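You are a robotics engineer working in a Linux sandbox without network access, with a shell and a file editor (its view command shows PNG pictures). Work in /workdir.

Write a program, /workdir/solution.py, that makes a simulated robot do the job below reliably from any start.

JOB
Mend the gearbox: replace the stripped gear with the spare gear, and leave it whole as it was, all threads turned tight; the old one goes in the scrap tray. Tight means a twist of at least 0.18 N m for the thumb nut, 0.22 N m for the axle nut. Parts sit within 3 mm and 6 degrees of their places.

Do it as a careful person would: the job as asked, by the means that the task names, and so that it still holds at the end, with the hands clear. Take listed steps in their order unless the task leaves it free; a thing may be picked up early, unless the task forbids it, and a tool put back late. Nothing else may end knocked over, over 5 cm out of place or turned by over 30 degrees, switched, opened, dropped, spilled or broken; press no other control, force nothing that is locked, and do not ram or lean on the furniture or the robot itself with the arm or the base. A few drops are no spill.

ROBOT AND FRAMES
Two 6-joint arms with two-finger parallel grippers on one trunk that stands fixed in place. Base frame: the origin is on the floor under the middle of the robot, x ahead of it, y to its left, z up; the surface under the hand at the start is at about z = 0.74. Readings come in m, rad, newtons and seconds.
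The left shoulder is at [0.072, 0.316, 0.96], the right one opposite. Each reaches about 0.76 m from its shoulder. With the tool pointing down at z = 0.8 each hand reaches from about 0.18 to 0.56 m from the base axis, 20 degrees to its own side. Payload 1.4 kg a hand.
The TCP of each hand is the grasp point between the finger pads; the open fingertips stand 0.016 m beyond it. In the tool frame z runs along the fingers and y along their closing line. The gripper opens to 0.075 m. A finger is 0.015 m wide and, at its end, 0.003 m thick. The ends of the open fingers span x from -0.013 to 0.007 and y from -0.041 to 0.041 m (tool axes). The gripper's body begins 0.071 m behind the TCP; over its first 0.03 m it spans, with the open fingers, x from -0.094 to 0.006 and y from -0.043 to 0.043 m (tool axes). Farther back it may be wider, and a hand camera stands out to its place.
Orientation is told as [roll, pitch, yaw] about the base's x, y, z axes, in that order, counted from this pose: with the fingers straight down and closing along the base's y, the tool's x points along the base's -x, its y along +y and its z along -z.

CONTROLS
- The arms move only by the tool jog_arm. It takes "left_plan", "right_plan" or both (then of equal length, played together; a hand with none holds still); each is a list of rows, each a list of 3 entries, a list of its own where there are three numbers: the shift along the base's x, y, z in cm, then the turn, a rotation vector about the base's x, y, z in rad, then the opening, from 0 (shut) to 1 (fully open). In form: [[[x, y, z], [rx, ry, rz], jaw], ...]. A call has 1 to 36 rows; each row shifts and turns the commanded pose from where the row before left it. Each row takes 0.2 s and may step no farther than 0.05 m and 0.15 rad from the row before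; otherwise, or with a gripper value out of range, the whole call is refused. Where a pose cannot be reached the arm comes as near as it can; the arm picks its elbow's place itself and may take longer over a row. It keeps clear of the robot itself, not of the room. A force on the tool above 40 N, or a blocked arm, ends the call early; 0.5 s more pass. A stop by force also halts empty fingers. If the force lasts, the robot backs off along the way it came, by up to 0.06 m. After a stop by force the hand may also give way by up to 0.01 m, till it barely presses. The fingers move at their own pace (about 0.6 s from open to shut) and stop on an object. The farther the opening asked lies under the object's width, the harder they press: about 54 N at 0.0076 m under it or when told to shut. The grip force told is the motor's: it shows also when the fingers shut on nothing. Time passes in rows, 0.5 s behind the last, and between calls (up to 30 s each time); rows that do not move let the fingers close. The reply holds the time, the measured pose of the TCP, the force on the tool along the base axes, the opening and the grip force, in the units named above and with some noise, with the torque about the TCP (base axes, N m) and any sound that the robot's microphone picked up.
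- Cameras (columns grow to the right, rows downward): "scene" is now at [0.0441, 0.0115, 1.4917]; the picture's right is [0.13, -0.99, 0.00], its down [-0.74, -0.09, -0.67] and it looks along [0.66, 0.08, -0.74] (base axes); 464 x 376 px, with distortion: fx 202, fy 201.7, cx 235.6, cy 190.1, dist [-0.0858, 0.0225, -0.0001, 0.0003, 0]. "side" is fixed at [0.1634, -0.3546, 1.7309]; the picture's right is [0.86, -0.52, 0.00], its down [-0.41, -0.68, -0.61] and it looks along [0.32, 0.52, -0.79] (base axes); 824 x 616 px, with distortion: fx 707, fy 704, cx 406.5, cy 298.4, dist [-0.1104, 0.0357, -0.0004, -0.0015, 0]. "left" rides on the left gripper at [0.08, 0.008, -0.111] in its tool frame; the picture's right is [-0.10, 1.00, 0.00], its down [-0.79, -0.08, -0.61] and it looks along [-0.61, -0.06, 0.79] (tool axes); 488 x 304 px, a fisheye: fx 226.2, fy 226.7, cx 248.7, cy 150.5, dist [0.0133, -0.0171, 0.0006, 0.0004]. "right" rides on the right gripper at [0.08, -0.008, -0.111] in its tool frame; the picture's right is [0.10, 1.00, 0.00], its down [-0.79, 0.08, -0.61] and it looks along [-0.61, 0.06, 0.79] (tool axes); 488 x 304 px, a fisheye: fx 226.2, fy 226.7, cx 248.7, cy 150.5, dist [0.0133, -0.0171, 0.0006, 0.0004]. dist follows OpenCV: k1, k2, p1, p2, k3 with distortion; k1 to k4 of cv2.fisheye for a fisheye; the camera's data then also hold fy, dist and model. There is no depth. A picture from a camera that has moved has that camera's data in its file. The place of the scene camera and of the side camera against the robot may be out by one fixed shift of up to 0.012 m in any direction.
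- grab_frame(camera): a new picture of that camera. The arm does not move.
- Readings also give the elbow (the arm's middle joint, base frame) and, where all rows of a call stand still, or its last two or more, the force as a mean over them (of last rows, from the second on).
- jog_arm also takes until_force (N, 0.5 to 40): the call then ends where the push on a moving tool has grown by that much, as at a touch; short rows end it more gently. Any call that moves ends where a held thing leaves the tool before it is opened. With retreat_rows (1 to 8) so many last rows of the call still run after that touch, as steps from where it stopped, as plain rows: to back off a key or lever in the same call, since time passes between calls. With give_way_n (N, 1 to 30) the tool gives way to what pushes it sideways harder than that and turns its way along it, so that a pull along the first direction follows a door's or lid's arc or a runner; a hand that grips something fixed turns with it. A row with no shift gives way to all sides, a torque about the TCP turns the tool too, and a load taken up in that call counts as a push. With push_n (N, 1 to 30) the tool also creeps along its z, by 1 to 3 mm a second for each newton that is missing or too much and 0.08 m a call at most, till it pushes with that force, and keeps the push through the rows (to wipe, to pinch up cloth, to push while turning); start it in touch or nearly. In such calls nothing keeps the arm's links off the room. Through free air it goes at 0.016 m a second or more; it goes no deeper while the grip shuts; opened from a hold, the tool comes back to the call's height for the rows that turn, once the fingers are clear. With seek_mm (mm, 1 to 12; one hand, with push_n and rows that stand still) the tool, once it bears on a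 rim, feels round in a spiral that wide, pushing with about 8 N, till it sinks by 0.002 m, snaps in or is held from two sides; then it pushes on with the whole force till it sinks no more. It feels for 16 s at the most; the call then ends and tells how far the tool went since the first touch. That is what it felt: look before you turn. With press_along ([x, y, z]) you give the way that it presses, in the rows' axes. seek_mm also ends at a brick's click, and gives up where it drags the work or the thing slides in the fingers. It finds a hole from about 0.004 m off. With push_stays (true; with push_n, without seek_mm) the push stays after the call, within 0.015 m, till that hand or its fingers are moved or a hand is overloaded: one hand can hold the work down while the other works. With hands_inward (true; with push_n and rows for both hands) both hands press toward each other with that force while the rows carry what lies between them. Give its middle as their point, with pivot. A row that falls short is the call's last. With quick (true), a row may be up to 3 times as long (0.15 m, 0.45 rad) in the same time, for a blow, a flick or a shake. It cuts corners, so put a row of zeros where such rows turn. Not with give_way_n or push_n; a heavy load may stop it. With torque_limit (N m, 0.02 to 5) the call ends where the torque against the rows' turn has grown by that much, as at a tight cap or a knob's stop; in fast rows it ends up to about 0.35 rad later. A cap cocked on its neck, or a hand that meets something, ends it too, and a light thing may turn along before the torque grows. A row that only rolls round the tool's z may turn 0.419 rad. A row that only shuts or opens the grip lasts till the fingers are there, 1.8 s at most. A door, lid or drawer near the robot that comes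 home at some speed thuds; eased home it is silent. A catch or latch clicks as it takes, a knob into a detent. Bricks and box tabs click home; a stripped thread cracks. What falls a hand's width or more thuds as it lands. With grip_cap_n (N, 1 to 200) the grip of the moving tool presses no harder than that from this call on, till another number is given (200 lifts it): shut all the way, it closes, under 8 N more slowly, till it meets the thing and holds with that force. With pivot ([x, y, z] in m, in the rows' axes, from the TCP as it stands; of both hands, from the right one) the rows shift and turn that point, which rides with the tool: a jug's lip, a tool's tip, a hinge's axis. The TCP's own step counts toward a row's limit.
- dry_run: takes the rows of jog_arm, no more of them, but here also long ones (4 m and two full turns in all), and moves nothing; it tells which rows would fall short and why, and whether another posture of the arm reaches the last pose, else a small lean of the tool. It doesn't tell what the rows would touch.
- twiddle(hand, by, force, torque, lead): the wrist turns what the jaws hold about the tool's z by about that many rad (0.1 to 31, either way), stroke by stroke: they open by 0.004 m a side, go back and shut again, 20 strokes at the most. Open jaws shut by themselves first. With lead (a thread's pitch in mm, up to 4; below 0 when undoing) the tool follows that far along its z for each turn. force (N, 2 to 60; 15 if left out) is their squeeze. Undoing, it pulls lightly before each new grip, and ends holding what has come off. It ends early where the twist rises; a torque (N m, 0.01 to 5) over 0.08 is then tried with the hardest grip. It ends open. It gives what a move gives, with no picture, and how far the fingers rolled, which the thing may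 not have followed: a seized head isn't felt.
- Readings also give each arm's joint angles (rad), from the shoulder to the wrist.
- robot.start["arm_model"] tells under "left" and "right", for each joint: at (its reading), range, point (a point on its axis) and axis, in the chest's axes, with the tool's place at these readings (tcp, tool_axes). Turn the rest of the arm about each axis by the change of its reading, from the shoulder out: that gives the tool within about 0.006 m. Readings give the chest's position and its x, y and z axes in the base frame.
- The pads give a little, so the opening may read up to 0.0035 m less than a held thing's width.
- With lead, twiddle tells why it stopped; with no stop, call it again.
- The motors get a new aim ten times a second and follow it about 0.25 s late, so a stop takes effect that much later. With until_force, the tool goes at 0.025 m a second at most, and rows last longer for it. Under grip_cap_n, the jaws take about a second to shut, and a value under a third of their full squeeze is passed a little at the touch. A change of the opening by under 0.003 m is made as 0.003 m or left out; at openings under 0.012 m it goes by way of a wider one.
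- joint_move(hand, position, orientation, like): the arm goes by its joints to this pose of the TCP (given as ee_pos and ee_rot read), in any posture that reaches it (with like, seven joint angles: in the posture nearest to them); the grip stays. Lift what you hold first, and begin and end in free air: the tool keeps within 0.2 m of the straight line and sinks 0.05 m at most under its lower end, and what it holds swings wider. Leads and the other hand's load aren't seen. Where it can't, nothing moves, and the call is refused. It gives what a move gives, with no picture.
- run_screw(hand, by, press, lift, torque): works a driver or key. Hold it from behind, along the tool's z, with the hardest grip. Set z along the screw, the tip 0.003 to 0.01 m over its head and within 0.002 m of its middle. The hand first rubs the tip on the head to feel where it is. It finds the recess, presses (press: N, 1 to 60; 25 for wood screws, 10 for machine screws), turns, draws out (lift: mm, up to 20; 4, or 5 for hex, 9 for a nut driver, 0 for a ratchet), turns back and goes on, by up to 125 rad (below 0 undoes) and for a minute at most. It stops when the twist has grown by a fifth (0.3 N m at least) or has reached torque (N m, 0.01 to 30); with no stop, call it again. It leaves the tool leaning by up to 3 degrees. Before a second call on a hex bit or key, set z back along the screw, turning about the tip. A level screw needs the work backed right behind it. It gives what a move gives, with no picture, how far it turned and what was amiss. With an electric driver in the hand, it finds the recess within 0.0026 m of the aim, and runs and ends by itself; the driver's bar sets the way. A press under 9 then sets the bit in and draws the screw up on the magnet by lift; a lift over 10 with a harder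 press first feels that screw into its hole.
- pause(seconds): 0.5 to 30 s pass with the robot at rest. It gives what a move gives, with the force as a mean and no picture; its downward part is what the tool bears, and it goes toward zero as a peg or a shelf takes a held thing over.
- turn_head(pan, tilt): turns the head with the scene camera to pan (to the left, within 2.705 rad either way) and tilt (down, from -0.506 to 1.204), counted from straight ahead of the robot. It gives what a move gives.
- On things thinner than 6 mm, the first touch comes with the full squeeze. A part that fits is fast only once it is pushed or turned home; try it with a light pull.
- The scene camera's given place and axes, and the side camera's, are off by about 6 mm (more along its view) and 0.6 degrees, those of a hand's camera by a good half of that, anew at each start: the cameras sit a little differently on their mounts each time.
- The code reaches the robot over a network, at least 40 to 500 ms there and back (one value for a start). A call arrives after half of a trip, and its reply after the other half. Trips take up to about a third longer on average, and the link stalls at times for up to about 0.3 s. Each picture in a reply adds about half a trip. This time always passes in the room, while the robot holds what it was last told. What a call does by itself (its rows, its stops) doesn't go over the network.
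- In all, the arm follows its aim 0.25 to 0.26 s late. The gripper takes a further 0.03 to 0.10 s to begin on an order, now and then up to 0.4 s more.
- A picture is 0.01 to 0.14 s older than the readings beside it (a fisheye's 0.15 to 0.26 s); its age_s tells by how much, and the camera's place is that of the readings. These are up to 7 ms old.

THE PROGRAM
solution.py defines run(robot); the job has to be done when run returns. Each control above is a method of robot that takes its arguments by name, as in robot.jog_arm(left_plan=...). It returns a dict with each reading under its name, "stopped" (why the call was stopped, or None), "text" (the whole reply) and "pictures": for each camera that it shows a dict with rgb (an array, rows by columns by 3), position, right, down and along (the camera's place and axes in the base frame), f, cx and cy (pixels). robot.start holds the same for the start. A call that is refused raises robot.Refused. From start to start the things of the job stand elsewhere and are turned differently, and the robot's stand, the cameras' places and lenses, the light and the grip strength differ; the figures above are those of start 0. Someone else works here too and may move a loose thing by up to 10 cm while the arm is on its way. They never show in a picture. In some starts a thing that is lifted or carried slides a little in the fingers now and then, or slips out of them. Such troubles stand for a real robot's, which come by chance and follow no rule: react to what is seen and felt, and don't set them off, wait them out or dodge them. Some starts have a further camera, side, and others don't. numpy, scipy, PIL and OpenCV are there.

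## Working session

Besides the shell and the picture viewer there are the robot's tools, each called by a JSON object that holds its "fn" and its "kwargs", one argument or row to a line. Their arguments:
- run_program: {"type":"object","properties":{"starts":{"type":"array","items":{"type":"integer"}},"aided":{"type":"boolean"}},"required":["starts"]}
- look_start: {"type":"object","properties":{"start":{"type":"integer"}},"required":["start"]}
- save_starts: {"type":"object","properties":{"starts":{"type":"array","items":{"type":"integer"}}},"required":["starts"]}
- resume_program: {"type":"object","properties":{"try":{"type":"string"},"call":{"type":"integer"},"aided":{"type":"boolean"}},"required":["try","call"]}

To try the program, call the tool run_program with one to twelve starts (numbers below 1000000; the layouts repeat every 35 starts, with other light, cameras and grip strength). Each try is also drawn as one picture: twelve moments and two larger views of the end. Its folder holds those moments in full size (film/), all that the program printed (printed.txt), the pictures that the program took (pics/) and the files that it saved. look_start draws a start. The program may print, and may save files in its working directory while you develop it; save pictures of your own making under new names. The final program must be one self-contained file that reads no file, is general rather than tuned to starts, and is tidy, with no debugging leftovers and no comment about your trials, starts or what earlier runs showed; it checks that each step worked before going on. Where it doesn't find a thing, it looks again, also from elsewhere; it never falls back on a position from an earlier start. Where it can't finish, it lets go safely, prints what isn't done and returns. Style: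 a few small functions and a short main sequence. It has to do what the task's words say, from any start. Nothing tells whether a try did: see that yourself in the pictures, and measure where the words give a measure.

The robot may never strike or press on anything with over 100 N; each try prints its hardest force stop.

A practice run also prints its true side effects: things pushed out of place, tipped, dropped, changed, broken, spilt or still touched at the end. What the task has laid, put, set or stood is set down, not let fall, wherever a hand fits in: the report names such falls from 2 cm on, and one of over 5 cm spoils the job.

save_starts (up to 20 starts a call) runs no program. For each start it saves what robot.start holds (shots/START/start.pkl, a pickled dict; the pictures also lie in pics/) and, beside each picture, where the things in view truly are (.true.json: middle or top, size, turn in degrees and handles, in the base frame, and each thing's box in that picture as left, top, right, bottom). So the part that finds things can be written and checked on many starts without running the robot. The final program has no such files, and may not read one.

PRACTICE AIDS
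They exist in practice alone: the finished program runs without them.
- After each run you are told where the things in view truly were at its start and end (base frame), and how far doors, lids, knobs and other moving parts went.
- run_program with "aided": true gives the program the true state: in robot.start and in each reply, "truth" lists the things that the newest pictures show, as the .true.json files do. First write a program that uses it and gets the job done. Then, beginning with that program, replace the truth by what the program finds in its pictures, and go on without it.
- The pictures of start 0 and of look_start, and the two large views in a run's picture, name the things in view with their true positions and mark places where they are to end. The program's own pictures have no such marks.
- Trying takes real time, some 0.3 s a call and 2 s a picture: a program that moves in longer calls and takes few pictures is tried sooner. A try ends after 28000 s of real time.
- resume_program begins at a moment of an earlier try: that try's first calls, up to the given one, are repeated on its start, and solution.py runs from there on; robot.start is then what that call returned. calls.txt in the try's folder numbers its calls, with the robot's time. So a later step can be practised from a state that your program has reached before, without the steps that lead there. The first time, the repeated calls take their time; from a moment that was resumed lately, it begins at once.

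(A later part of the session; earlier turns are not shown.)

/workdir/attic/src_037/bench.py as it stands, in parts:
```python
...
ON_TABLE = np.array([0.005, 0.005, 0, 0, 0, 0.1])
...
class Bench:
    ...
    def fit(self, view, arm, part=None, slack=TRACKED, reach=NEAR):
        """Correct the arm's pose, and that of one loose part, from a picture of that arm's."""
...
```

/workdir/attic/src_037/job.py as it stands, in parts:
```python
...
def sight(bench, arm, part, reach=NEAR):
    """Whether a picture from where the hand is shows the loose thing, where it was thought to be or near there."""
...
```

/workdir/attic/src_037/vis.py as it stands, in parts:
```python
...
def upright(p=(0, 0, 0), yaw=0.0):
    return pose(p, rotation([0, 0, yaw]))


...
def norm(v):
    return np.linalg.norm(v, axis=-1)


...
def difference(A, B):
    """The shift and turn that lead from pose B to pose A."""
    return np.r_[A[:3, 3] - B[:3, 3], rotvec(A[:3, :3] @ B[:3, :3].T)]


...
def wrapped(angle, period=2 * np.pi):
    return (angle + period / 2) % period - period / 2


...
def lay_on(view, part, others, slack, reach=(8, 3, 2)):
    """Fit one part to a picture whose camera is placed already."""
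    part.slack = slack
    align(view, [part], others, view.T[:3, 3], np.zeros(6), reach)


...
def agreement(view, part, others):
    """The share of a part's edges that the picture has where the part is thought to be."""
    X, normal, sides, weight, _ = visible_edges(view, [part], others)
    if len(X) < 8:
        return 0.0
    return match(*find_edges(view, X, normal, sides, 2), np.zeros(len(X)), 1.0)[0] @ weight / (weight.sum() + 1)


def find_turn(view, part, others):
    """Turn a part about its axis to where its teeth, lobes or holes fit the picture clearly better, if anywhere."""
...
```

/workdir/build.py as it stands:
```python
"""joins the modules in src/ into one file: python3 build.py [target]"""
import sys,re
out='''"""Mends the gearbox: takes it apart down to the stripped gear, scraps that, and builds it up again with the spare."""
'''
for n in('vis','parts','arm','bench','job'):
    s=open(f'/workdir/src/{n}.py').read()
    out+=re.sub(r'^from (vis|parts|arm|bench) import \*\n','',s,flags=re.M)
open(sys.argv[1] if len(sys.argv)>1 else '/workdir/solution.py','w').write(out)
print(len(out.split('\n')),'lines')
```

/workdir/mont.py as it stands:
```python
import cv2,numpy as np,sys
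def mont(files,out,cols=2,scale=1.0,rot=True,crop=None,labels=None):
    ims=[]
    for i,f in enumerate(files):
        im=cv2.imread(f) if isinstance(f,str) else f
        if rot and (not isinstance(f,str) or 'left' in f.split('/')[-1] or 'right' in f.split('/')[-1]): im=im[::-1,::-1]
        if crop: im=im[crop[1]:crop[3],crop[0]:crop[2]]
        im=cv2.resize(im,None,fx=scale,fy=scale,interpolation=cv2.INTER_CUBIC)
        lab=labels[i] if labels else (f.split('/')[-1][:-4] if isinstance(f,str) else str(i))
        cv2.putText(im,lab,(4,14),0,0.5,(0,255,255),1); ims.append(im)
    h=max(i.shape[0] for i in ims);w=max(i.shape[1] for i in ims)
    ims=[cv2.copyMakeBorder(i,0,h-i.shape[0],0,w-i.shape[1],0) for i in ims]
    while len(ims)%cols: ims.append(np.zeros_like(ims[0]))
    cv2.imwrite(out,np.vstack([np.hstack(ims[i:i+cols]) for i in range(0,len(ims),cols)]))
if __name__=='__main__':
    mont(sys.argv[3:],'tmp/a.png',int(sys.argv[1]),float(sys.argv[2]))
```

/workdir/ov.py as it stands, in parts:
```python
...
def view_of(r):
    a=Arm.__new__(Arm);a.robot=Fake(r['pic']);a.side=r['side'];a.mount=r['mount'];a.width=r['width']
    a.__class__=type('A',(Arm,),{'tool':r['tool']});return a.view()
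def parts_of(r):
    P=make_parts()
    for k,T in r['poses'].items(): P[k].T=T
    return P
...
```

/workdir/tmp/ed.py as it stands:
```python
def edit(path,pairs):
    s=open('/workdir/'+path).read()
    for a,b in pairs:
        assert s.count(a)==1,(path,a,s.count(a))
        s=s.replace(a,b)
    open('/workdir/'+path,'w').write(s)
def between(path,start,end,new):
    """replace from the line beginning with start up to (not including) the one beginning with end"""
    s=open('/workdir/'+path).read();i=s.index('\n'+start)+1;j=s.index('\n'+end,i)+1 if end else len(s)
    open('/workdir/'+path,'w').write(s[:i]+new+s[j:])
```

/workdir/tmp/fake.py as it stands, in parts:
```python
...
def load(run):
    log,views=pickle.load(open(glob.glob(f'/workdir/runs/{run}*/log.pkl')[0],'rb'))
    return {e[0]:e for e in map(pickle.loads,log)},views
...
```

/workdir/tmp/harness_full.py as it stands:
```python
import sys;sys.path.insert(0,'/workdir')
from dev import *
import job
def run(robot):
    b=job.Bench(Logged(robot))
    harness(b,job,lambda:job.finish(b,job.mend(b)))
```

```bash
cd /workdir && cat tmp/fake.py; cat > tmp/tslide.py <<'EOF'
"""does sight() get out of slid and reversed guesses at the bridge? recorded table views"""
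from fake import *
import ov,job,time
rng=np.random.default_rng(0);bad=tot=0;cpu=0
for d in sorted(glob.glob('/workdir/runs/03[34]_*')):
    run=d.split('/')[-1];log,views=load(run)
    for r in [v for v in views if v['tag']=='bridge' and not v['held'] and v['poses']['bridge'] is not None and v['poses']['bridge'][2,3]<.745 and v['side']=='left'][-1:]:
        V=ov.view_of(r);P=ov.parts_of(r);br=P['bridge'];T0=br.T;others=[p for k,p in P.items() if p.T is not None and k!='bridge'];out=[]
        for flip,dy in((0,0),(np.pi,0),(np.pi,.02),(np.pi,-.02),(0,.035),(0,-.05),(np.pi,.065)):
            br.T=T0@upright([0,dy,0],flip);V.T=r['T']
            lay_on(V,br,others,ON_TABLE);c=time.process_time();find_turn(V,br,others);cpu+=time.process_time()-c;lay_on(V,br,others,ON_TABLE)
            e=difference(br.T,T0);ok=norm(e[:3])<.003 and norm(e[3:])<.05;tot+=1;bad+=not ok
            out.append('%.2f%s'%(br.found,'' if ok else '!(%.0f,%.0f)'%(norm(e[:3])*1e3,np.degrees(norm(e[3:])))))
        print(run,r['n'],*out)
print('bad',bad,'of',tot,'cpu each %.2f'%(cpu/tot))
EOF
cd tmp && python3 tslide.py | tail -8
```

```text
"""a bench rebuilt from a recorded view"""
import sys,pickle,glob;sys.path.insert(0,'/workdir/src');sys.path.insert(0,'/workdir')
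from job import *
np.set_printoptions(precision=1,suppress=True,linewidth=220)
START=pickle.load(open('/workdir/shots/0/start.pkl','rb'))
class Fake:
    start=START
    def grab_frame(s,camera): return {'pictures':{camera:s.pic}}
def load(run):
    log,views=pickle.load(open(glob.glob(f'/workdir/runs/{run}*/log.pkl')[0],'rb'))
    return {e[0]:e for e in map(pickle.loads,log)},views
def bench_at(log,r,parked=True):
    rob=Fake();rob.pic=dict(r['pic'],rgb=cv2.imdecode(r['pic']['rgb'],1)[...,::-1]);b=Bench(rob)
    last=[log[k][3] for k in sorted(log) if k<r['n'] and 'left_ee_pos' in log[k][3]][-1]
    for a in(b.left,b.right): a.read(last)
    arm=getattr(b,r['side']);arm.mount=r['mount'];arm.correct(r['tool'])
    for k,T in r['poses'].items(): b.parts[k].T=T
    b.mounted=[b.parts[k] for k in r['mounted']]
    if r['held']:
        b.held,b.holder=b.parts[r['held']],arm;b.in_hand=inv(arm.tool)@b.held.T
    if parked: b.parked=[p for p in b.standing() if p not in b.mounted and p.name not in('tray','spare gear','stripped gear') and abs(p.T[2,3]-.74)<.001]
    return b,arm
034_start125 524 0.87 0.87 0.59!(13,180) 0.53!(20,180) 0.57!(34,0) 0.49!(54,0) 0.69!(65,180)
034_start126 558 0.87 0.87 0.64!(13,180) 0.59!(21,180) 0.60!(38,0) 0.51!(53,0) 0.70!(65,180)
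034_start127 862 0.07!(5,1) 0.08!(7,178) 0.07!(20,175) 0.10!(11,180) 0.05!(35,1) 0.09!(57,4) 0.08!(66,175)
034_start128 552 0.80 0.80 0.51!(13,180) 0.52!(21,180) 0.48!(37,0) 0.44!(52,0) 0.60!(65,180)
034_start129 545 0.78 0.78 0.49!(13,180) 0.48!(21,180) 0.46!(34,0) 0.42!(52,0) 0.56!(65,180)
034_start130 503 0.85 0.85 0.58!(13,180) 0.55!(20,180) 0.52!(34,0) 0.47!(52,0) 0.67!(65,180)
034_start131 686 0.75 0.75 0.47!(13,180) 0.40!(21,180) 0.42!(34,0) 0.38!(53,0) 0.54!(65,180)
bad 92 of 126 cpu each 0.02
```

```bash
cd /workdir/tmp && python3 - <<'EOF'
from ed import *
between('src/vis.py','def find_turn','def examine','''def find_turn(view, part, others):
    """Turn a part, and slide a long one lengthwise, to where its teeth, lobes or holes fit clearly better, if any."""
    width, length = np.ptp(part.points[:, :2], axis=0)
    slides = max(0, int((length - width) / 0.004)) * part.is_long
    turns = wrapped(np.arange(0, part.period - 1e-6, np.pi if part.is_long else 0.0015 / part.radius), part.period)
    start, fits = part.T, []
    for turn, k in product(turns, range(-slides, slides + 1)):
        part.T = start @ upright([0, 0.002 * k, 0], turn)
        fits.append((agreement(view, part, others) - 0.03 * (abs(turn) > 0.1 or abs(k) > 1), part.T))
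    part.T = max(fits, key=lambda fit: fit[0], default=(0, start))[1]


''')
EOF
python3 tslide.py | tail -19
```

```text
033_start103 524 0.86 0.86 0.86 0.86 0.86 0.86 0.86
033_start110 494 0.88 0.88 0.88 0.88 0.88 0.88 0.88
033_start111 531 0.85 0.85 0.85 0.85 0.85 0.85 0.85
033_start115 533 0.89 0.89 0.89 0.89 0.89 0.89 0.89
033_start117 790 0.86 0.86 0.86 0.86 0.86 0.86 0.86
033_start44 606 0.80 0.80 0.80 0.80 0.80 0.80 0.80
034_start120 526 0.85 0.85 0.85 0.85 0.85 0.85 0.85
034_start121 567 0.86 0.86 0.86 0.86 0.86 0.86 0.86
034_start122 515 0.86 0.86 0.86 0.86 0.86 0.86 0.86
034_start123 521 0.85 0.85 0.85 0.85 0.85 0.85 0.85
034_start124 510 0.87 0.87 0.87 0.87 0.87 0.87 0.87
034_start125 524 0.87 0.87 0.87 0.87 0.87 0.87 0.87
034_start126 558 0.87 0.87 0.87 0.87 0.87 0.87 0.87
034_start127 862 0.31!(76,7) 0.11!(58,2) 0.10!(26,4) 0.34!(76,174) 0.11!(26,0) 0.33!(76,175) 0.08!(66,175)
034_start128 552 0.80 0.80 0.80 0.80 0.80 0.80 0.80
034_start129 545 0.78 0.78 0.78 0.78 0.78 0.78 0.78
034_start130 503 0.85 0.85 0.85 0.85 0.85 0.85 0.85
034_start131 686 0.75 0.75 0.75 0.75 0.75 0.75 0.75
bad 7 of 126 cpu each 0.82
```

```bash
cd /workdir && python3 build.py tmp/check.py >/dev/null && python3 tmp/lint.py; cp tmp/harness_full.py solution.py
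```

```text
1893 lines
```

{"fn": "run_program", "kwargs": {
  "starts": [144,145,146,147,148,149,150,151,152,153,154,155],
  "aided": true
}}

```text
start 144: the program ran to its end; ended at 2346 s after 1009 calls; force stops 0; side effects: none; picture: runs/040_start144/film.png
truly, at the start (base frame, m): spare gear middle [0.633, 0.081, 0.754], turned -140.0 degrees; output gear middle [0.507, 0.25, 0.827], turned -90.0 degrees; drive wheel middle [0.507, 0.25, 0.854], turned -90.0 degrees; bearing bridge middle [0.507, 0.217, 0.809], turned -90.0 degrees; spacer middle [0.507, 0.25, 0.877], turned -90.0 degrees; thumb nut middle [0.507, 0.298, 0.821], turned -90.0 degrees; thumb nut middle [0.507, 0.137, 0.821], turned -90.0 degrees; axle nut middle [0.507, 0.25, 0.891], turned -90.0 degrees; stripped gear middle [0.507, 0.207, 0.786], turned -90.0 degrees; scrap tray top [0.625, -0.177, 0.744], turned -107.0 degrees; scrap tray middle [0.625, -0.177, 0.754], turned -107.0 degrees
truly, at the end (base frame, m): spare gear middle [0.507, 0.207, 0.786], turned -90.0 degrees; output gear middle [0.507, 0.25, 0.827], turned -90.0 degrees; drive wheel middle [0.507, 0.25, 0.854], turned -150.0 degrees; bearing bridge middle [0.507, 0.218, 0.809], turned -90.0 degrees; spacer middle [0.507, 0.25, 0.877], turned -120.0 degrees; thumb nut middle [0.507, 0.298, 0.821], turned -45.0 degrees; thumb nut middle [0.507, 0.137, 0.821], turned 64.0 degrees; axle nut middle [0.507, 0.25, 0.891], turned 3.0 degrees; stripped gear middle [0.626, -0.179, 0.758], turned 175.0 degrees; scrap tray top [0.625, -0.177, 0.744], turned -107.0 degrees; scrap tray middle [0.625, -0.177, 0.754], turned -107.0 degrees

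start 145: the program ran to its end; ended at 2873 s after 1121 calls; force stops 0; side effects: none; picture: runs/040_start145/film.png
truly, at the start (base frame, m): spare gear middle [0.443, 0.128, 0.754], turned -30.0 degrees; output gear middle [0.457, 0.35, 0.827], turned -90.0 degrees; drive wheel middle [0.457, 0.35, 0.854], turned -90.0 degrees; bearing bridge middle [0.457, 0.317, 0.809], turned -90.0 degrees; spacer middle [0.457, 0.35, 0.877], turned -90.0 degrees; thumb nut middle [0.457, 0.237, 0.821], turned -90.0 degrees; axle nut middle [0.457, 0.35, 0.891], turned -90.0 degrees; stripped gear middle [0.457, 0.307, 0.786], turned -90.0 degrees; scrap tray top [0.598, -0.053, 0.744], turned -88.0 degrees; scrap tray middle [0.598, -0.053, 0.754], turned -88.0 degrees
truly, at the end (base frame, m): spare gear middle [0.457, 0.307, 0.786], turned -55.0 degrees; output gear middle [0.457, 0.35, 0.827], turned -90.0 degrees; drive wheel middle [0.457, 0.35, 0.854], turned -90.0 degrees; bearing bridge middle [0.457, 0.318, 0.809], turned -90.0 degrees; spacer middle [0.457, 0.35, 0.877], turned -90.0 degrees; thumb nut middle [0.457, 0.237, 0.821], turned -67.0 degrees; axle nut middle [0.457, 0.35, 0.891], turned -120.0 degrees; stripped gear middle [0.597, -0.054, 0.758], turned -90.0 degrees; scrap tray top [0.598, -0.053, 0.744], turned -88.0 degrees
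Trouble: the output gear does not go on.
Trouble: the wheel left the fingers.

start 146: the program ran to its end; ended at 2302 s after 961 calls; force stops 0; side effects: none; picture: runs/040_start146/film.png
truly, at the start (base frame, m): spare gear middle [0.334, 0.198, 0.754], turned 144.0 degrees; output gear middle [0.457, 0.25, 0.827], turned -90.0 degrees; drive wheel middle [0.457, 0.25, 0.854], turned -90.0 degrees; bearing bridge middle [0.457, 0.217, 0.809], turned -90.0 degrees; spacer middle [0.457, 0.25, 0.877], turned -90.0 degrees; thumb nut middle [0.457, 0.298, 0.821], turned -90.0 degrees; thumb nut middle [0.457, 0.137, 0.821], turned -90.0 degrees; axle nut middle [0.457, 0.25, 0.891], turned -90.0 degrees; stripped gear middle [0.457, 0.207, 0.786], turned -90.0 degrees; scrap tray top [0.474, -0.041, 0.744], turned 86.0 degrees; scrap tray middle [0.474, -0.041, 0.754], turned 86.0 degrees
truly, at the end (base frame, m): spare gear middle [0.457, 0.207, 0.786], turned 125.0 degrees; output gear middle [0.457, 0.25, 0.827], turned -90.0 degrees; drive wheel middle [0.457, 0.25, 0.854], turned -90.0 degrees; bearing bridge middle [0.456, 0.218, 0.809], turned -90.0 degrees; spacer middle [0.457, 0.25, 0.877], turned -150.0 degrees; thumb nut middle [0.457, 0.137, 0.821], turned 3.0 degrees; axle nut middle [0.457, 0.25, 0.891], turned -58.0 degrees; stripped gear middle [0.477, -0.042, 0.758], turned -58.0 degrees; scrap tray top [0.474, -0.041, 0.744], turned 86.0 degrees; scrap tray middle [0.474, -0.041, 0.754], turned 86.0 degrees

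start 147: the program ran to its end; ended at 2282 s after 916 calls; force stops 1, the hardest at 40 N; side effects: none; picture: runs/040_start147/film.png
truly, at the start (base frame, m): spare gear middle [0.474, 0.105, 0.754], turned 133.0 degrees; output gear middle [0.457, 0.35, 0.827], turned -90.0 degrees; drive wheel middle [0.457, 0.35, 0.854], turned -90.0 degrees; bearing bridge middle [0.457, 0.317, 0.809], turned -90.0 degrees; spacer middle [0.457, 0.35, 0.877], turned -90.0 degrees; thumb nut middle [0.457, 0.398, 0.821], turned -90.0 degrees; thumb nut middle [0.457, 0.237, 0.821], turned -90.0 degrees; axle nut middle [0.457, 0.35, 0.891], turned -90.0 degrees; stripped gear middle [0.457, 0.307, 0.786], turned -90.0 degrees; scrap tray top [0.662, 0.099, 0.744], turned -69.0 degrees
truly, at the end (base frame, m): spare gear middle [0.457, 0.307, 0.786], turned 162.0 degrees; output gear middle [0.457, 0.35, 0.827], turned -30.0 degrees; drive wheel middle [0.458, 0.349, 0.854], turned -90.0 degrees; bearing bridge middle [0.457, 0.317, 0.809], turned -90.0 degrees; spacer middle [0.457, 0.351, 0.877], turned -89.0 degrees; thumb nut middle [0.457, 0.398, 0.821], turned -76.0 degrees; thumb nut middle [0.457, 0.237, 0.821], turned -67.0 degrees; axle nut middle [0.457, 0.35, 0.891], turned -122.0 degrees; stripped gear middle [0.661, 0.098, 0.758], turned -32.0 degrees; scrap tray top [0.662, 0.099, 0.744], turned -69.0 degrees

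start 148: the program ran to its end; ended at 2337 s after 1030 calls; force stops 0; side effects: none; picture: runs/040_start148/film.png
truly, at the start (base frame, m): spare gear middle [0.619, 0.119, 0.754], turned 88.0 degrees; output gear middle [0.507, 0.25, 0.827], turned -90.0 degrees; drive wheel middle [0.507, 0.25, 0.854], turned -90.0 degrees; bearing bridge middle [0.507, 0.217, 0.809], turned -90.0 degrees; spacer middle [0.507, 0.25, 0.877], turned -90.0 degrees; thumb nut middle [0.507, 0.298, 0.821], turned -90.0 degrees; thumb nut middle [0.507, 0.137, 0.821], turned -90.0 degrees; axle nut middle [0.507, 0.25, 0.891], turned -90.0 degrees; stripped gear middle [0.507, 0.207, 0.786], turned -90.0 degrees; scrap tray top [0.628, -0.15, 0.744], turned -106.0 degrees; scrap tray middle [0.628, -0.15, 0.754], turned -106.0 degrees
truly, at the end (base frame, m): spare gear middle [0.507, 0.207, 0.786], turned 90.0 degrees; output gear middle [0.507, 0.25, 0.827], turned -90.0 degrees; drive wheel middle [0.507, 0.249, 0.854], turned -90.0 degrees; bearing bridge middle [0.507, 0.217, 0.809], turned -90.0 degrees; spacer middle [0.507, 0.25, 0.877], turned -120.0 degrees; thumb nut middle [0.507, 0.298, 0.821], turned 18.0 degrees; thumb nut middle [0.507, 0.137, 0.821], turned 65.0 degrees; axle nut middle [0.507, 0.25, 0.891], turned 14.0 degrees; stripped gear middle [0.631, -0.147, 0.758], turned 176.0 degrees; scrap tray top [0.628, -0.15, 0.744], turned -106.0 degrees; scrap tray middle [0.628, -0.15, 0.754], turned -106.0 degrees

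start 149: the program ran to its end; ended at 2908 s after 1154 calls; force stops 0; side effects: none; picture: runs/040_start149/film.png
truly, at the start (base frame, m): spare gear middle [0.685, 0.093, 0.754], turned 82.0 degrees; output gear middle [0.507, 0.15, 0.827], turned -90.0 degrees; drive wheel middle [0.507, 0.15, 0.854], turned -90.0 degrees; bearing bridge middle [0.507, 0.117, 0.809], turned -90.0 degrees; spacer middle [0.507, 0.15, 0.877], turned -90.0 degrees; thumb nut middle [0.507, 0.198, 0.821], turned -90.0 degrees; thumb nut middle [0.507, 0.037, 0.821], turned -90.0 degrees; axle nut middle [0.507, 0.15, 0.891], turned -90.0 degrees; stripped gear middle [0.507, 0.107, 0.786], turned -90.0 degrees; scrap tray top [0.491, -0.151, 0.744], turned -175.0 degrees; scrap tray middle [0.491, -0.151, 0.754], turned -175.0 degrees
truly, at the end (base frame, m): spare gear middle [0.507, 0.107, 0.786], turned 161.0 degrees; output gear middle [0.507, 0.15, 0.827], turned -90.0 degrees; drive wheel middle [0.507, 0.15, 0.854], turned -91.0 degrees; bearing bridge middle [0.507, 0.118, 0.809], turned -90.0 degrees; spacer middle [0.507, 0.15, 0.877], turned -95.0 degrees; thumb nut middle [0.507, 0.198, 0.821], turned -86.0 degrees; thumb nut middle [0.507, 0.037, 0.821], turned -49.0 degrees; axle nut middle [0.507, 0.15, 0.891], turned -3.0 degrees; stripped gear middle [0.492, -0.154, 0.758], turned 48.0 degrees; scrap tray top [0.491, -0.151, 0.744], turned -175.0 degrees; scrap tray middle [0.491, -0.151, 0.754], turned -175.0 degrees
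Trouble: the wheel left the fingers.

start 150: the program ran to its end; ended at 2576 s after 961 calls; force stops 0; side effects: none; picture: runs/040_start150/film.png
truly, at the start (base frame, m): spare gear middle [0.532, 0.148, 0.754], turned -83.0 degrees; output gear middle [0.457, 0.35, 0.827], turned -90.0 degrees; drive wheel middle [0.457, 0.35, 0.854], turned -90.0 degrees; bearing bridge middle [0.457, 0.317, 0.809], turned -90.0 degrees; spacer middle [0.457, 0.35, 0.877], turned -90.0 degrees; thumb nut middle [0.457, 0.398, 0.821], turned -90.0 degrees; thumb nut middle [0.457, 0.237, 0.821], turned -90.0 degrees; axle nut middle [0.457, 0.35, 0.891], turned -90.0 degrees; stripped gear middle [0.457, 0.307, 0.786], turned -90.0 degrees; scrap tray top [0.55, -0.09, 0.744], turned -61.0 degrees; scrap tray middle [0.55, -0.09, 0.754], turned -61.0 degrees
truly, at the end (base frame, m): spare gear middle [0.457, 0.307, 0.786], turned 125.0 degrees; output gear middle [0.457, 0.35, 0.827], turned -89.0 degrees; drive wheel middle [0.457, 0.35, 0.854], turned -89.0 degrees; bearing bridge middle [0.457, 0.318, 0.809], turned -90.0 degrees; spacer middle [0.457, 0.35, 0.877], turned -91.0 degrees; thumb nut middle [0.457, 0.398, 0.821], turned -14.0 degrees; thumb nut middle [0.457, 0.237, 0.821], turned -42.0 degrees; axle nut middle [0.457, 0.35, 0.891], turned -125.0 degrees; stripped gear middle [0.548, -0.092, 0.758], turned -25.0 degrees; scrap tray top [0.55, -0.09, 0.744], turned -61.0 degrees; scrap tray middle [0.55, -0.09, 0.754], turned -61.0 degrees

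start 151: the program ran to its end; ended at 4417 s after 1871 calls; force stops 0; side effects: none; picture: runs/040_start151/film.png
truly, at the start (base frame, m): spare gear middle [0.403, 0.156, 0.754], turned -5.0 degrees; output gear middle [0.507, 0.25, 0.827], turned -90.0 degrees; drive wheel middle [0.507, 0.25, 0.854], turned -90.0 degrees; bearing bridge middle [0.507, 0.217, 0.809], turned -90.0 degrees; spacer middle [0.507, 0.25, 0.877], turned -90.0 degrees; thumb nut middle [0.507, 0.298, 0.821], turned -90.0 degrees; thumb nut middle [0.507, 0.137, 0.821], turned -90.0 degrees; axle nut middle [0.507, 0.25, 0.891], turned -90.0 degrees; stripped gear middle [0.507, 0.207, 0.786], turned -90.0 degrees; scrap tray top [0.603, -0.067, 0.744], turned -38.0 degrees; scrap tray middle [0.603, -0.067, 0.754], turned -38.0 degrees
truly, at the end (base frame, m): spare gear middle [0.507, 0.207, 0.786], turned -19.0 degrees; output gear middle [0.507, 0.25, 0.827], turned -89.0 degrees; drive wheel middle [0.507, 0.25, 0.854], turned -89.0 degrees; bearing bridge middle [0.507, 0.217, 0.809], turned -90.0 degrees; spacer middle [0.507, 0.25, 0.877], turned -90.0 degrees; thumb nut middle [0.507, 0.298, 0.821], turned -1.0 degrees; thumb nut middle [0.507, 0.137, 0.821], turned 8.0 degrees; axle nut middle [0.507, 0.25, 0.891], turned -132.0 degrees; stripped gear middle [0.606, -0.063, 0.758], turned -142.0 degrees; scrap tray top [0.603, -0.067, 0.744], turned -38.0 degrees; scrap tray middle [0.603, -0.067, 0.754], turned -38.0 degrees
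Trouble: the stripped gear is nowhere to be had.
Trouble: the stripped gear is nowhere to be had.
Trouble: the stripped gear is nowhere to be had.
Trouble: the stripped gear is nowhere to be had.
Trouble: the stripped gear is nowhere to be had.
Trouble: the stripped gear is nowhere to be had.

start 152: the program ran to its end; ended at 2514 s after 999 calls; force stops 0; side effects: none; picture: runs/040_start152/film.png
truly, at the start (base frame, m): spare gear middle [0.625, 0.154, 0.754], turned 139.0 degrees; output gear middle [0.457, 0.3, 0.827], turned -90.0 degrees; drive wheel middle [0.457, 0.3, 0.854], turned -90.0 degrees; bearing bridge middle [0.457, 0.267, 0.809], turned -90.0 degrees; spacer middle [0.457, 0.3, 0.877], turned -90.0 degrees; thumb nut middle [0.457, 0.348, 0.821], turned -90.0 degrees; thumb nut middle [0.457, 0.187, 0.821], turned -90.0 degrees; axle nut middle [0.457, 0.3, 0.891], turned -90.0 degrees; stripped gear middle [0.457, 0.257, 0.786], turned -90.0 degrees; scrap tray top [0.513, -0.202, 0.744], turned -80.0 degrees; scrap tray middle [0.513, -0.202, 0.754], turned -80.0 degrees
truly, at the end (base frame, m): spare gear middle [0.457, 0.257, 0.786], turned -162.0 degrees; output gear middle [0.457, 0.3, 0.827], turned -90.0 degrees; drive wheel middle [0.457, 0.3, 0.854], turned -90.0 degrees; bearing bridge middle [0.457, 0.268, 0.809], turned -90.0 degrees; spacer middle [0.457, 0.3, 0.877], turned -90.0 degrees; thumb nut middle [0.457, 0.187, 0.821], turned 13.0 degrees; axle nut middle [0.457, 0.3, 0.891], turned -132.0 degrees; stripped gear middle [0.517, -0.202, 0.758], turned 173.0 degrees; scrap tray top [0.513, -0.202, 0.744], turned -80.0 degrees; scrap tray middle [0.513, -0.202, 0.754], turned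 -80.0 degrees

start 153: the program ran to its end; ended at 2518 s after 1022 calls; force stops 0; side effects: none; picture: runs/040_start153/film.png
truly, at the start (base frame, m): spare gear middle [0.616, 0.068, 0.754], turned 104.0 degrees; output gear middle [0.507, 0.25, 0.827], turned -90.0 degrees; drive wheel middle [0.507, 0.25, 0.854], turned -90.0 degrees; bearing bridge middle [0.507, 0.217, 0.809], turned -90.0 degrees; spacer middle [0.507, 0.25, 0.877], turned -90.0 degrees; thumb nut middle [0.507, 0.298, 0.821], turned -90.0 degrees; thumb nut middle [0.507, 0.137, 0.821], turned -90.0 degrees; axle nut middle [0.507, 0.25, 0.891], turned -90.0 degrees; stripped gear middle [0.507, 0.207, 0.786], turned -90.0 degrees; scrap tray top [0.505, -0.188, 0.744], turned -108.0 degrees; scrap tray middle [0.505, -0.188, 0.754], turned -108.0 degrees
truly, at the end (base frame, m): spare gear middle [0.507, 0.207, 0.786], turned -19.0 degrees; output gear middle [0.507, 0.25, 0.827], turned -90.0 degrees; drive wheel middle [0.507, 0.249, 0.854], turned -90.0 degrees; bearing bridge middle [0.507, 0.217, 0.809], turned -90.0 degrees; spacer middle [0.507, 0.249, 0.877], turned -120.0 degrees; thumb nut middle [0.507, 0.137, 0.821], turned 69.0 degrees; axle nut middle [0.507, 0.25, 0.891], turned 0.0 degrees; stripped gear middle [0.507, -0.19, 0.758], turned 67.0 degrees; scrap tray top [0.505, -0.188, 0.744], turned -108.0 degrees; scrap tray middle [0.505, -0.188, 0.754], turned -108.0 degrees

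start 154: the program ran to its end; ended at 2311 s after 949 calls; force stops 0; side effects: none; picture: runs/040_start154/film.png
truly, at the start (base frame, m): spare gear middle [0.555, 0.181, 0.754], turned -102.0 degrees; output gear middle [0.457, 0.3, 0.827], turned -90.0 degrees; drive wheel middle [0.457, 0.3, 0.854], turned -90.0 degrees; bearing bridge middle [0.457, 0.267, 0.809], turned -90.0 degrees; spacer middle [0.457, 0.3, 0.877], turned -90.0 degrees; thumb nut middle [0.457, 0.348, 0.821], turned -90.0 degrees; thumb nut middle [0.457, 0.187, 0.821], turned -90.0 degrees; axle nut middle [0.457, 0.3, 0.891], turned -90.0 degrees; stripped gear middle [0.457, 0.257, 0.786], turned -90.0 degrees; scrap tray top [0.567, -0.194, 0.744], turned -58.0 degrees; scrap tray middle [0.567, -0.194, 0.754], turned -58.0 degrees; leaflet middle [0.743, 0.24, 0.873], turned -79.0 degrees
truly, at the end (base frame, m): spare gear middle [0.457, 0.257, 0.786], turned 162.0 degrees; output gear middle [0.457, 0.3, 0.827], turned -90.0 degrees; drive wheel middle [0.457, 0.3, 0.854], turned -90.0 degrees; bearing bridge middle [0.456, 0.267, 0.809], turned -90.0 degrees; spacer middle [0.457, 0.3, 0.877], turned -90.0 degrees; thumb nut middle [0.457, 0.348, 0.821], turned -19.0 degrees; thumb nut middle [0.457, 0.187, 0.821], turned -46.0 degrees; axle nut middle [0.457, 0.3, 0.891], turned -48.0 degrees; stripped gear middle [0.572, -0.195, 0.758], turned -92.0 degrees; scrap tray top [0.567, -0.194, 0.744], turned -58.0 degrees; scrap tray middle [0.567, -0.194, 0.754], turned -58.0 degrees

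start 155: the program ran to its end; ended at 2502 s after 1011 calls; force stops 0; side effects: none; picture: runs/040_start155/film.png
truly, at the start (base frame, m): spare gear middle [0.599, 0.049, 0.754], turned 1.0 degrees; output gear middle [0.457, 0.25, 0.827], turned -90.0 degrees; drive wheel middle [0.457, 0.25, 0.854], turned -90.0 degrees; bearing bridge middle [0.457, 0.217, 0.809], turned -90.0 degrees; spacer middle [0.457, 0.25, 0.877], turned -90.0 degrees; thumb nut middle [0.457, 0.298, 0.821], turned -90.0 degrees; thumb nut middle [0.457, 0.137, 0.821], turned -90.0 degrees; axle nut middle [0.457, 0.25, 0.891], turned -90.0 degrees; stripped gear middle [0.457, 0.207, 0.786], turned -90.0 degrees; scrap tray top [0.48, -0.238, 0.744], turned -60.0 degrees; scrap tray middle [0.48, -0.238, 0.754], turned -60.0 degrees
truly, at the end (base frame, m): spare gear middle [0.457, 0.207, 0.786], turned 17.0 degrees; output gear middle [0.457, 0.25, 0.827], turned -90.0 degrees; drive wheel middle [0.457, 0.249, 0.854], turned -90.0 degrees; bearing bridge middle [0.458, 0.217, 0.809], turned -90.0 degrees; spacer middle [0.458, 0.25, 0.877], turned -91.0 degrees; thumb nut middle [0.457, 0.298, 0.821], turned -29.0 degrees; thumb nut middle [0.457, 0.137, 0.821], turned 11.0 degrees; axle nut middle [0.457, 0.25, 0.891], turned -66.0 degrees; stripped gear middle [0.477, -0.24, 0.758], turned 88.0 degrees; scrap tray top [0.48, -0.238, 0.744], turned -60.0 degrees; scrap tray middle [0.48, -0.238, 0.754], turned -60.0 degrees
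```

```bash
cd /workdir; grep -n -i "force on\|stopped\|blocked" runs/040_start147/trace.txt | grep -v "torque\|twist" | cut -c1-260 | head; grep -n "checkpoint\|Trouble" runs/040_start151/trace.txt | cut -c1-150
```

```text
353:410 t1071  grip 0 w 31.6  tcp [ -81.6 -268.    32.7] yaw -33 stops so far: 1, the hardest at 40 N | stopped in row 1 (left hand): the force on the tool passed its limit at 40 N (the readings are from after the s
601:670  stroke yaw 45 rise 0.1 h 0.4 nut [ 1.1 -1.3 21.8] F [-0.4 -0.3  0.7] Mz -0.22 w 25.5 stops so far: 1, the hardest at 40 N | stopped in row 15 (left hand):  [(821.0, -72.0)]
668:755  stroke yaw 61 rise 0.3 h 0.3 nut [ 3.4  0.8 21.4] F [0.3 0.9 0.5] Mz -0.25 w 25.3 stops so far: 1, the hardest at 40 N | stopped in row 9 (left hand): t [(821.0, -62.0)]
798:901  stroke yaw 68 rise 0.5 h 0.4 nut [ 3.5 -0.6 20.8] F [ 0.7  0.5 -0.1] Mz -0.35 w 37.2 stops so far: 1, the hardest at 40 N | stopped in row 11 (left hand):  [(891.0, -120.0)]
31:checkpoint survey  29
79:checkpoint put_aside axle nut 109
104:checkpoint put_aside spacer 127
127:checkpoint put_aside wheel 144
188:checkpoint put_aside near thumb nut 219
285:checkpoint put_aside far thumb nut 377
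309:checkpoint put_aside bridge 395
333:checkpoint put_aside output gear 415
572:Trouble: the stripped gear is nowhere to be had.
693:Trouble: the stripped gear is nowhere to be had.
807:Trouble: the stripped gear is nowhere to be had.
926:Trouble: the stripped gear is nowhere to be had.
1047:Trouble: the stripped gear is nowhere to be had.
1162:Trouble: the stripped gear is nowhere to be had.
1222:checkpoint put_on spare gear 1339
1273:checkpoint put_on output gear 1379
1312:checkpoint put_on bridge 1408
1432:checkpoint put_on far thumb nut 1587
1502:checkpoint put_on near thumb nut 1679
1539:checkpoint put_on wheel 1706
1574:checkpoint put_on spacer 1729
1641:checkpoint put_on axle nut 1828
1692:checkpoint scrap stripped gear 1869
```

```bash
cd /workdir && sed -n 334,460p runs/040_start151/trace.txt | cut -c1-210 | grep -v " move " | head -90
```

```text
   real time 12:21:37 ('output gear', array([276.4, 221.3, 740. ]), [(array([276., 224., 779.]), 160.0, 0)])
>> scrap stripped gear
420 t1130  fit l err [ 8.7 -3.6 -2.1 15.  45.5 13. ] box 0.73   
422 t1136  grip 0 w 27.4  tcp [  1.  -42.8  64.8] yaw -54 
>> lift_off
>> upright_poses tray
>> park
<< free_spot [339.9  40.2 740.1] up [  0.   0. 100.] yaw -79 
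429 t1152  fit l err [ 9.7  5.6 -1.7  9.2 52.4 15.6] box 0.78 stripped gear 140/0.55 hand [ 0.4 -0.1 32.8] [1.8 4.4] at [344.7  46.5 782.5]  [(array([343.,  50., 794.]), -79.0, 0)]
   hold stripped gear 101/0.59 [ 0.1 -0.5 35.3] [-16.6  17.3] at [344.6  46.  780. ] -79 [(array([343.,  50., 794.]), -79.0, 0)]
<< is_bare True 
432 t1160  grip 45 w 45.2  at [339.4  41.4 740.8] 
<< set_down True 
>> fetch stripped gear
>> upright_poses stripped gear
440 t1180  fit r err [ -8.1   3.3   0.7 -41.6 -18.9  -1.7] box None   
440 t1180  fit r err [  3.6  -6.3  -0.8 -73.2  61.2  39.1] box None   
440 t1180  fit r err [  5.4 -13.4  -7.7 -41.3  59.4  44.6] box None   
440 t1180  fit r err [  5.8 -13.9  -7.8 -40.6  59.6  46. ] box None stripped gear 89/0.28  (array([339.9,  43.1]), -77) [(array([338.,  46., 754.]), -78.0, 0)]
440 t1180  fit r err [  6.  -14.   -7.7 -40.3  60.   46.2] box None stripped gear 89/0.29  (array([340.1,  43.2]), -77) [(array([338.,  46., 754.]), -78.0, 0)]
440 t1180  fit r err [  5.9 -14.1  -7.9 -40.   59.3  46.2] box None stripped gear 91/0.28  (array([340. ,  42.9]), -77) [(array([338.,  46., 754.]), -78.0, 0)]
440 t1180  fit r err [  6.2 -14.1  -7.7 -39.8  60.2  46.4] box None stripped gear 89/0.28  (array([340.1,  43.3]), -77) [(array([338.,  46., 754.]), -78.0, 0)]
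<< sight False cpu 1.5
<< hover_over None cpu 1.5
447 t1197  fit l err [ 8.8 -1.4 -1.8  4.1 44.1 17.3] box 0.79   
455 t1213  fit r err [  2.  -15.3  -9.2 -41.7  80.8  42.2] box None   
455 t1213  fit r err [  1.8 -15.4  -9.  -41.5  81.   42.4] box None   
455 t1213  fit r err [  1.8 -15.4  -9.  -41.4  81.1  42.4] box None   
455 t1213  fit r err [  2.  -15.7  -9.1 -41.2  80.9  42.8] box None stripped gear 100/0.14  (array([344.3,  44.8]), 3) [(array([338.,  46., 754.]), -78.0, 0)]
455 t1213  fit r err [  2.  -15.9  -9.  -40.8  81.4  43.2] box None stripped gear 105/0.25  (array([340.5,  43.3]), 12) [(array([338.,  46., 754.]), -78.0, 0)]
455 t1213  fit r err [  1.9 -15.7  -8.9 -40.9  81.6  42.7] box None stripped gear 105/0.36  (array([340.1,  43.3]), -6) [(array([338.,  46., 754.]), -78.0, 0)]
455 t1213  fit r err [  1.9 -15.7  -8.8 -40.6  81.8  42.7] box None stripped gear 104/0.37  (array([340.2,  43.4]), -6) [(array([338.,  46., 754.]), -78.0, 0)]
<< sight False cpu 1.6
<< hover_over None cpu 1.7
461 t1230  fit l err [ 6.2 -1.7 -2.6  8.  40.3 13. ] box 0.79   
469 t1248  fit r err [  1.5 -14.3  -8.9 -43.   82.2  41.6] box None   
469 t1248  fit r err [  1.5 -14.2  -8.9 -43.1  82.3  41.2] box None   
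469 t1248  fit r err [  1.5 -14.2  -8.9 -43.1  82.3  41.2] box None   
469 t1248  fit r err [  1.7 -14.5  -8.9 -42.6  82.3  41.9] box None stripped gear 104/0.12  (array([341.8,  48.1]), 3) [(array([338.,  46., 754.]), -78.0, 0)]
469 t1248  fit r err [  1.8 -14.8  -8.9 -42.4  82.5  42.5] box None stripped gear 105/0.13  (array([338.4,  49. ]), 7) [(array([338.,  46., 754.]), -78.0, 0)]
469 t1248  fit r err [  1.8 -14.7  -8.7 -42.3  82.9  42.3] box None stripped gear 109/0.40  (array([340. ,  43.4]), -6) [(array([338.,  46., 754.]), -78.0, 0)]
469 t1248  fit r err [  1.8 -14.7  -8.6 -42.2  83.2  42.2] box None stripped gear 110/0.40  (array([340. ,  43.5]), -6) [(array([338.,  46., 754.]), -78.0, 0)]
<< sight False cpu 1.9
<< hover_over None cpu 2.0
475 t1265  fit l err [10.2  3.3 -1.6  7.8 49.  14.7] box 0.78   
482 t1281  fit r err [  1.9 -15.3  -8.9 -41.8  81.2  40.1] box None   
482 t1281  fit r err [  1.9 -15.5  -8.9 -41.6  81.3  40.4] box None   
482 t1281  fit r err [  1.9 -15.5  -8.9 -41.6  81.2  40.4] box None   
482 t1281  fit r err [  1.8 -15.3  -8.9 -41.8  81.   40. ] box None stripped gear 99/0.21  (array([339.9,  41.6]), 1) [(array([338.,  46., 754.]), -78.0, 0)]
482 t1281  fit r err [  1.8 -15.5  -8.8 -41.6  81.2  40.4] box None stripped gear 99/0.34  (array([339.6,  43.2]), -6) [(array([338.,  46., 754.]), -78.0, 0)]
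482 t1281  fit r err [  1.6 -15.3  -8.9 -41.7  80.9  40.1] box None stripped gear 100/0.34  (array([339.4,  43.2]), -5) [(array([338.,  46., 754.]), -78.0, 0)]
482 t1281  fit r err [  1.6 -15.3  -8.9 -41.6  81.   40.1] box None stripped gear 100/0.34  (array([339.5,  43.2]), -6) [(array([338.,  46., 754.]), -78.0, 0)]
<< sight False cpu 1.8
<< hover_over None cpu 1.9
489 t1298  fit l err [ 8.3  3.7 -0.7  6.  43.3 13.6] box 0.73   
496 t1312  fit r err [  1.6 -15.4  -9.  -41.8  80.5  41. ] box None   
496 t1312  fit r err [  1.6 -15.4  -9.  -41.8  80.5  41. ] box None   
496 t1312  fit r err [  1.6 -15.4  -9.  -41.8  80.5  41. ] box None   
496 t1312  fit r err [  1.5 -15.4  -8.8 -41.8  80.9  41.2] box None stripped gear 99/0.36  (array([339.9,  43.2]), -6) [(array([338.,  46., 754.]), -78.0, 0)]
496 t1312  fit r err [  1.5 -15.5  -8.8 -41.7  81.1  41.3] box None stripped gear 100/0.35  (array([340. ,  43.3]), -6) [(array([338.,  46., 754.]), -78.0, 0)]
496 t1312  fit r err [  1.4 -15.4  -8.7 -41.7  81.   41.2] box None stripped gear 100/0.35  (array([339.9,  43.2]), -6) [(array([338.,  46., 754.]), -78.0, 0)]
496 t1312  fit r err [  1.4 -15.4  -8.7 -41.6  81.2  41.3] box None stripped gear 100/0.36  (array([340. ,  43.3]), -6) [(array([338.,  46., 754.]), -78.0, 0)]
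<< sight False cpu 2.1
<< hover_over None cpu 2.2
503 t1329  fit l err [ 9.2 -0.7 -0.8 -0.7 44.4 13.2] box 0.79   
511 t1345  fit r err [  1.9 -14.8  -9.1 -41.8  81.4  43.3] box None   
511 t1345  fit r err [  2.  -14.8  -9.1 -41.8  81.5  43.2] box None   
511 t1345  fit r err [  2.  -14.8  -9.1 -41.8  81.4  43.2] box None   
511 t1345  fit r err [  2.  -15.   -9.2 -41.6  81.2  43.5] box None stripped gear 104/0.13  (array([343.7,  45.9]), 3) [(array([338.,  46., 754.]), -78.0, 0)]
511 t1345  fit r err [  2.  -15.1  -9.  -41.5  81.7  43.8] box None stripped gear 112/0.37  (array([339.9,  43.2]), -5) [(array([338.,  46., 754.]), -78.0, 0)]
511 t1345  fit r err [  1.9 -15.   -9.  -41.6  81.6  43.3] box None stripped gear 111/0.39  (array([339.9,  43.2]), -6) [(array([338.,  46., 754.]), -78.0, 0)]
511 t1345  fit r err [  1.8 -15.   -9.  -41.5  81.6  43.4] box None stripped gear 111/0.39  (array([339.9,  43.1]), -6) [(array([338.,  46., 754.]), -78.0, 0)]
<< sight False cpu 2.4
<< hover_over None cpu 2.5
517 t1364  fit l err [ 5.9 -5.5 -1.6  7.  41.9 14.3] box 0.8   
525 t1382  fit r err [  1.5 -14.7  -9.  -42.1  81.1  42.2] box None   
```

```bash
cd /workdir && sed -n 336,372p runs/040_start147/trace.txt | cut -c1-230
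```

```text
398 t1050  move l  at [377.9  81.2 742. ] miss [-1.6  1.   5.9] F [ 1.6 -0.5  8.2] w 27.4 
400 t1052  grip 45 w 45.2  at [378.4  81.7 743.1] 
401 t1055  move l  tcp [ -80.  -266.3   63.7] yaw -34 miss [ 0.1  0.1 -0.6] F [-0.9 -0.2 -1.7] w 45.2 
<< set_down True 
>> fetch stripped gear
>> upright_poses stripped gear
402 t1057  move l  tcp [ -80.  -266.2  102.5] yaw -34 miss [0.1 0.2 0.2] F [-0.7  0.5 -2.1] w 48.3 
403 t1060  move l  tcp [ -82.7 -264.4  106.6] yaw -34 miss [1.6 0.8 4. ] F [ 2.4 -1.8 -1.1] w 48.3 
404 t1062  move l  tcp [ -85.3 -263.3   64.2] yaw -34 miss [-1.   1.9 -2.9] F [-1.3 -0.3  2.2] w 48.3 
406 t1063  fit l err [  8.7   9.1  -0.9 -21.5  63.   18.6] box 0.56   
406 t1063  fit l err [  7.7   9.3  -0.6 -23.2  61.1  16.1] box 0.56 stripped gear 91/0.55  (array([379.1,  80.9]), -69) [(array([377.,  85., 754.]), -70.0, 0)]
406 t1063  fit l err [  7.7   9.2  -0.6 -23.   60.9  16.2] box 0.56 stripped gear 91/0.54  (array([379. ,  80.9]), -69) [(array([377.,  85., 754.]), -70.0, 0)]
<< sight True 
<< hover_over left [374.5  83.8 772.1] yaw -33 lean 42 w 27 True 
407 t1067  move l  tcp [ -85.  -265.4   28.5] yaw -33 miss [-1.7  0.2 -3.6] F [ 1.  -0.5  1.7] w 48.3 
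408 t1068  move l  tcp [ -82.9 -267.5   34.9] yaw -33 miss [ 0.5 -1.8  2.8] F [ 2.1 -1.5 -1. ] w 48.3 
409 t1070  move l  tcp [ -84.5 -265.4   29.3] yaw -33 miss [-1.2  0.2 -2.8] F [-0.5 -0.2  0.7] w 48.3 
410 t1071  grip 0 w 31.6  tcp [ -81.6 -268.    32.7] yaw -33 stops so far: 1, the hardest at 40 N | stopped in row 1 (left hand): the force on the tool passed its limit at 40 N (the readings are from after the s
411 t1073  move l  at [381.5  77.1 773.7] miss [ 2.5 -2.6  8.6] F [-0.3 -0.4 -3. ] w 27.4 stops so far: 1, the hardest at 40 N
412 t1074  move l  at [385.2  75.2 794.4] miss [ 3.2 -1.5  8.8] F [ 0.5  0.8 -1.7] w 27.4 stops so far: 1, the hardest at 40 N
413 t1079  move l  at [654.9 103.  796.4] miss [-1.6 -4.9  7.4] F [-5.5  2.5 -0.6] w 27.4 stops so far: 1, the hardest at 40 N
416 t1081  fit l err [  7.7   9.2  -0.6 -23.   60.9  16.2] box None stripped gear 91/0.54 hand [20.2  0.  25.8] [-675.4   -0.8] at [655.5 101.6 799. ]  [(array([655.,  99., 813.]), -32.0, 1)]
   hold stripped gear 81/0.18 [20.2  0.  25.8] [-675.4   -0.8] at [655.5 101.6 799. ] -32 [(array([655.,  99., 813.]), -32.0, 1)]
417 t1081  fit l err [  7.7   9.2  -0.6 -23.   60.9  16.2] box None stripped gear 81/0.18 hand [20.2  0.  25.8] [-675.4   -0.8] at [655.5 101.6 799. ]  [(array([655.,  99., 813.]), -32.0, 1)]
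417 t1081  fit l err [  1.6   9.4  -4.7 -17.7  36.5  17. ] box None tray 147/0.56 stripped gear 81/0.18 hand [20.2  0.  25.8] [-675.4   -0.8] at [654.8 103.4 797.4] (array([660.2, 102.6]), 111) [(array([662.,  99., 744.]), -69.0, 
417 t1081  fit l err [  3.    8.7  -4.7 -18.   36.1  16.2] box None tray 146/0.56 stripped gear 81/0.18 hand [20.2  0.  25.8] [-675.4   -0.8] at [655.9 102.  797.4] (array([661.3, 101.2]), 111) [(array([662.,  99., 744.]), -69.0, 
<< sight True 
418 t1087  move l  at [662.2 100.9 743.6] miss [ 0.7 -0.1  3.6] F [-4.9  2.3  0.9] w 27.4 stops so far: 1, the hardest at 40 N
420 t1089  grip 45 w 45.4  at [662.2  99.9 744.7] stops so far: 1, the hardest at 40 N
421 t1091  move l  tcp [ 199.4 -248.1   60.2] yaw 4 miss [-2.   1.5 -5.1] F [-0.5  0.4 -1.4] w 45.4 stops so far: 1, the hardest at 40 N
<< set_down True 
>> withdraw
>> free_hands
424 t1095  move l  tcp [ 198.7 -248.9   95.9] yaw 4 miss [-0.2 -0.3 -6.3] F [-0.2 -0.3 -0.4] w 45.4 stops so far: 1, the hardest at 40 N
425 t1102  move l  tcp [-156.6  -32.9  212.4] yaw 0 miss [1.2 0.5 2.4] F [ 2.5 -1.1 -0.2] w 45.4 stops so far: 1, the hardest at 40 N
<< is_in_tray True  [662.2 100.9 740. ] up [  0.   0. 100.] yaw -31 [(array([661.,  98., 758.]), -32.0, 0)]
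checkpoint scrap stripped gear 427
```

```bash
cd /workdir && python3 ov.py 040_start151 2 2 440,469,429,447 && grep -n "calibrate" runs/040_start151/trace.txt
```

```text
4:4  calibrate right 0.88 [-3.5 -1.1  4.2 -0.9  1.  -0.4]
7:8  calibrate left 0.74 [-2.2  0.7 -1.3  1.3  4.4 -0.3]
```

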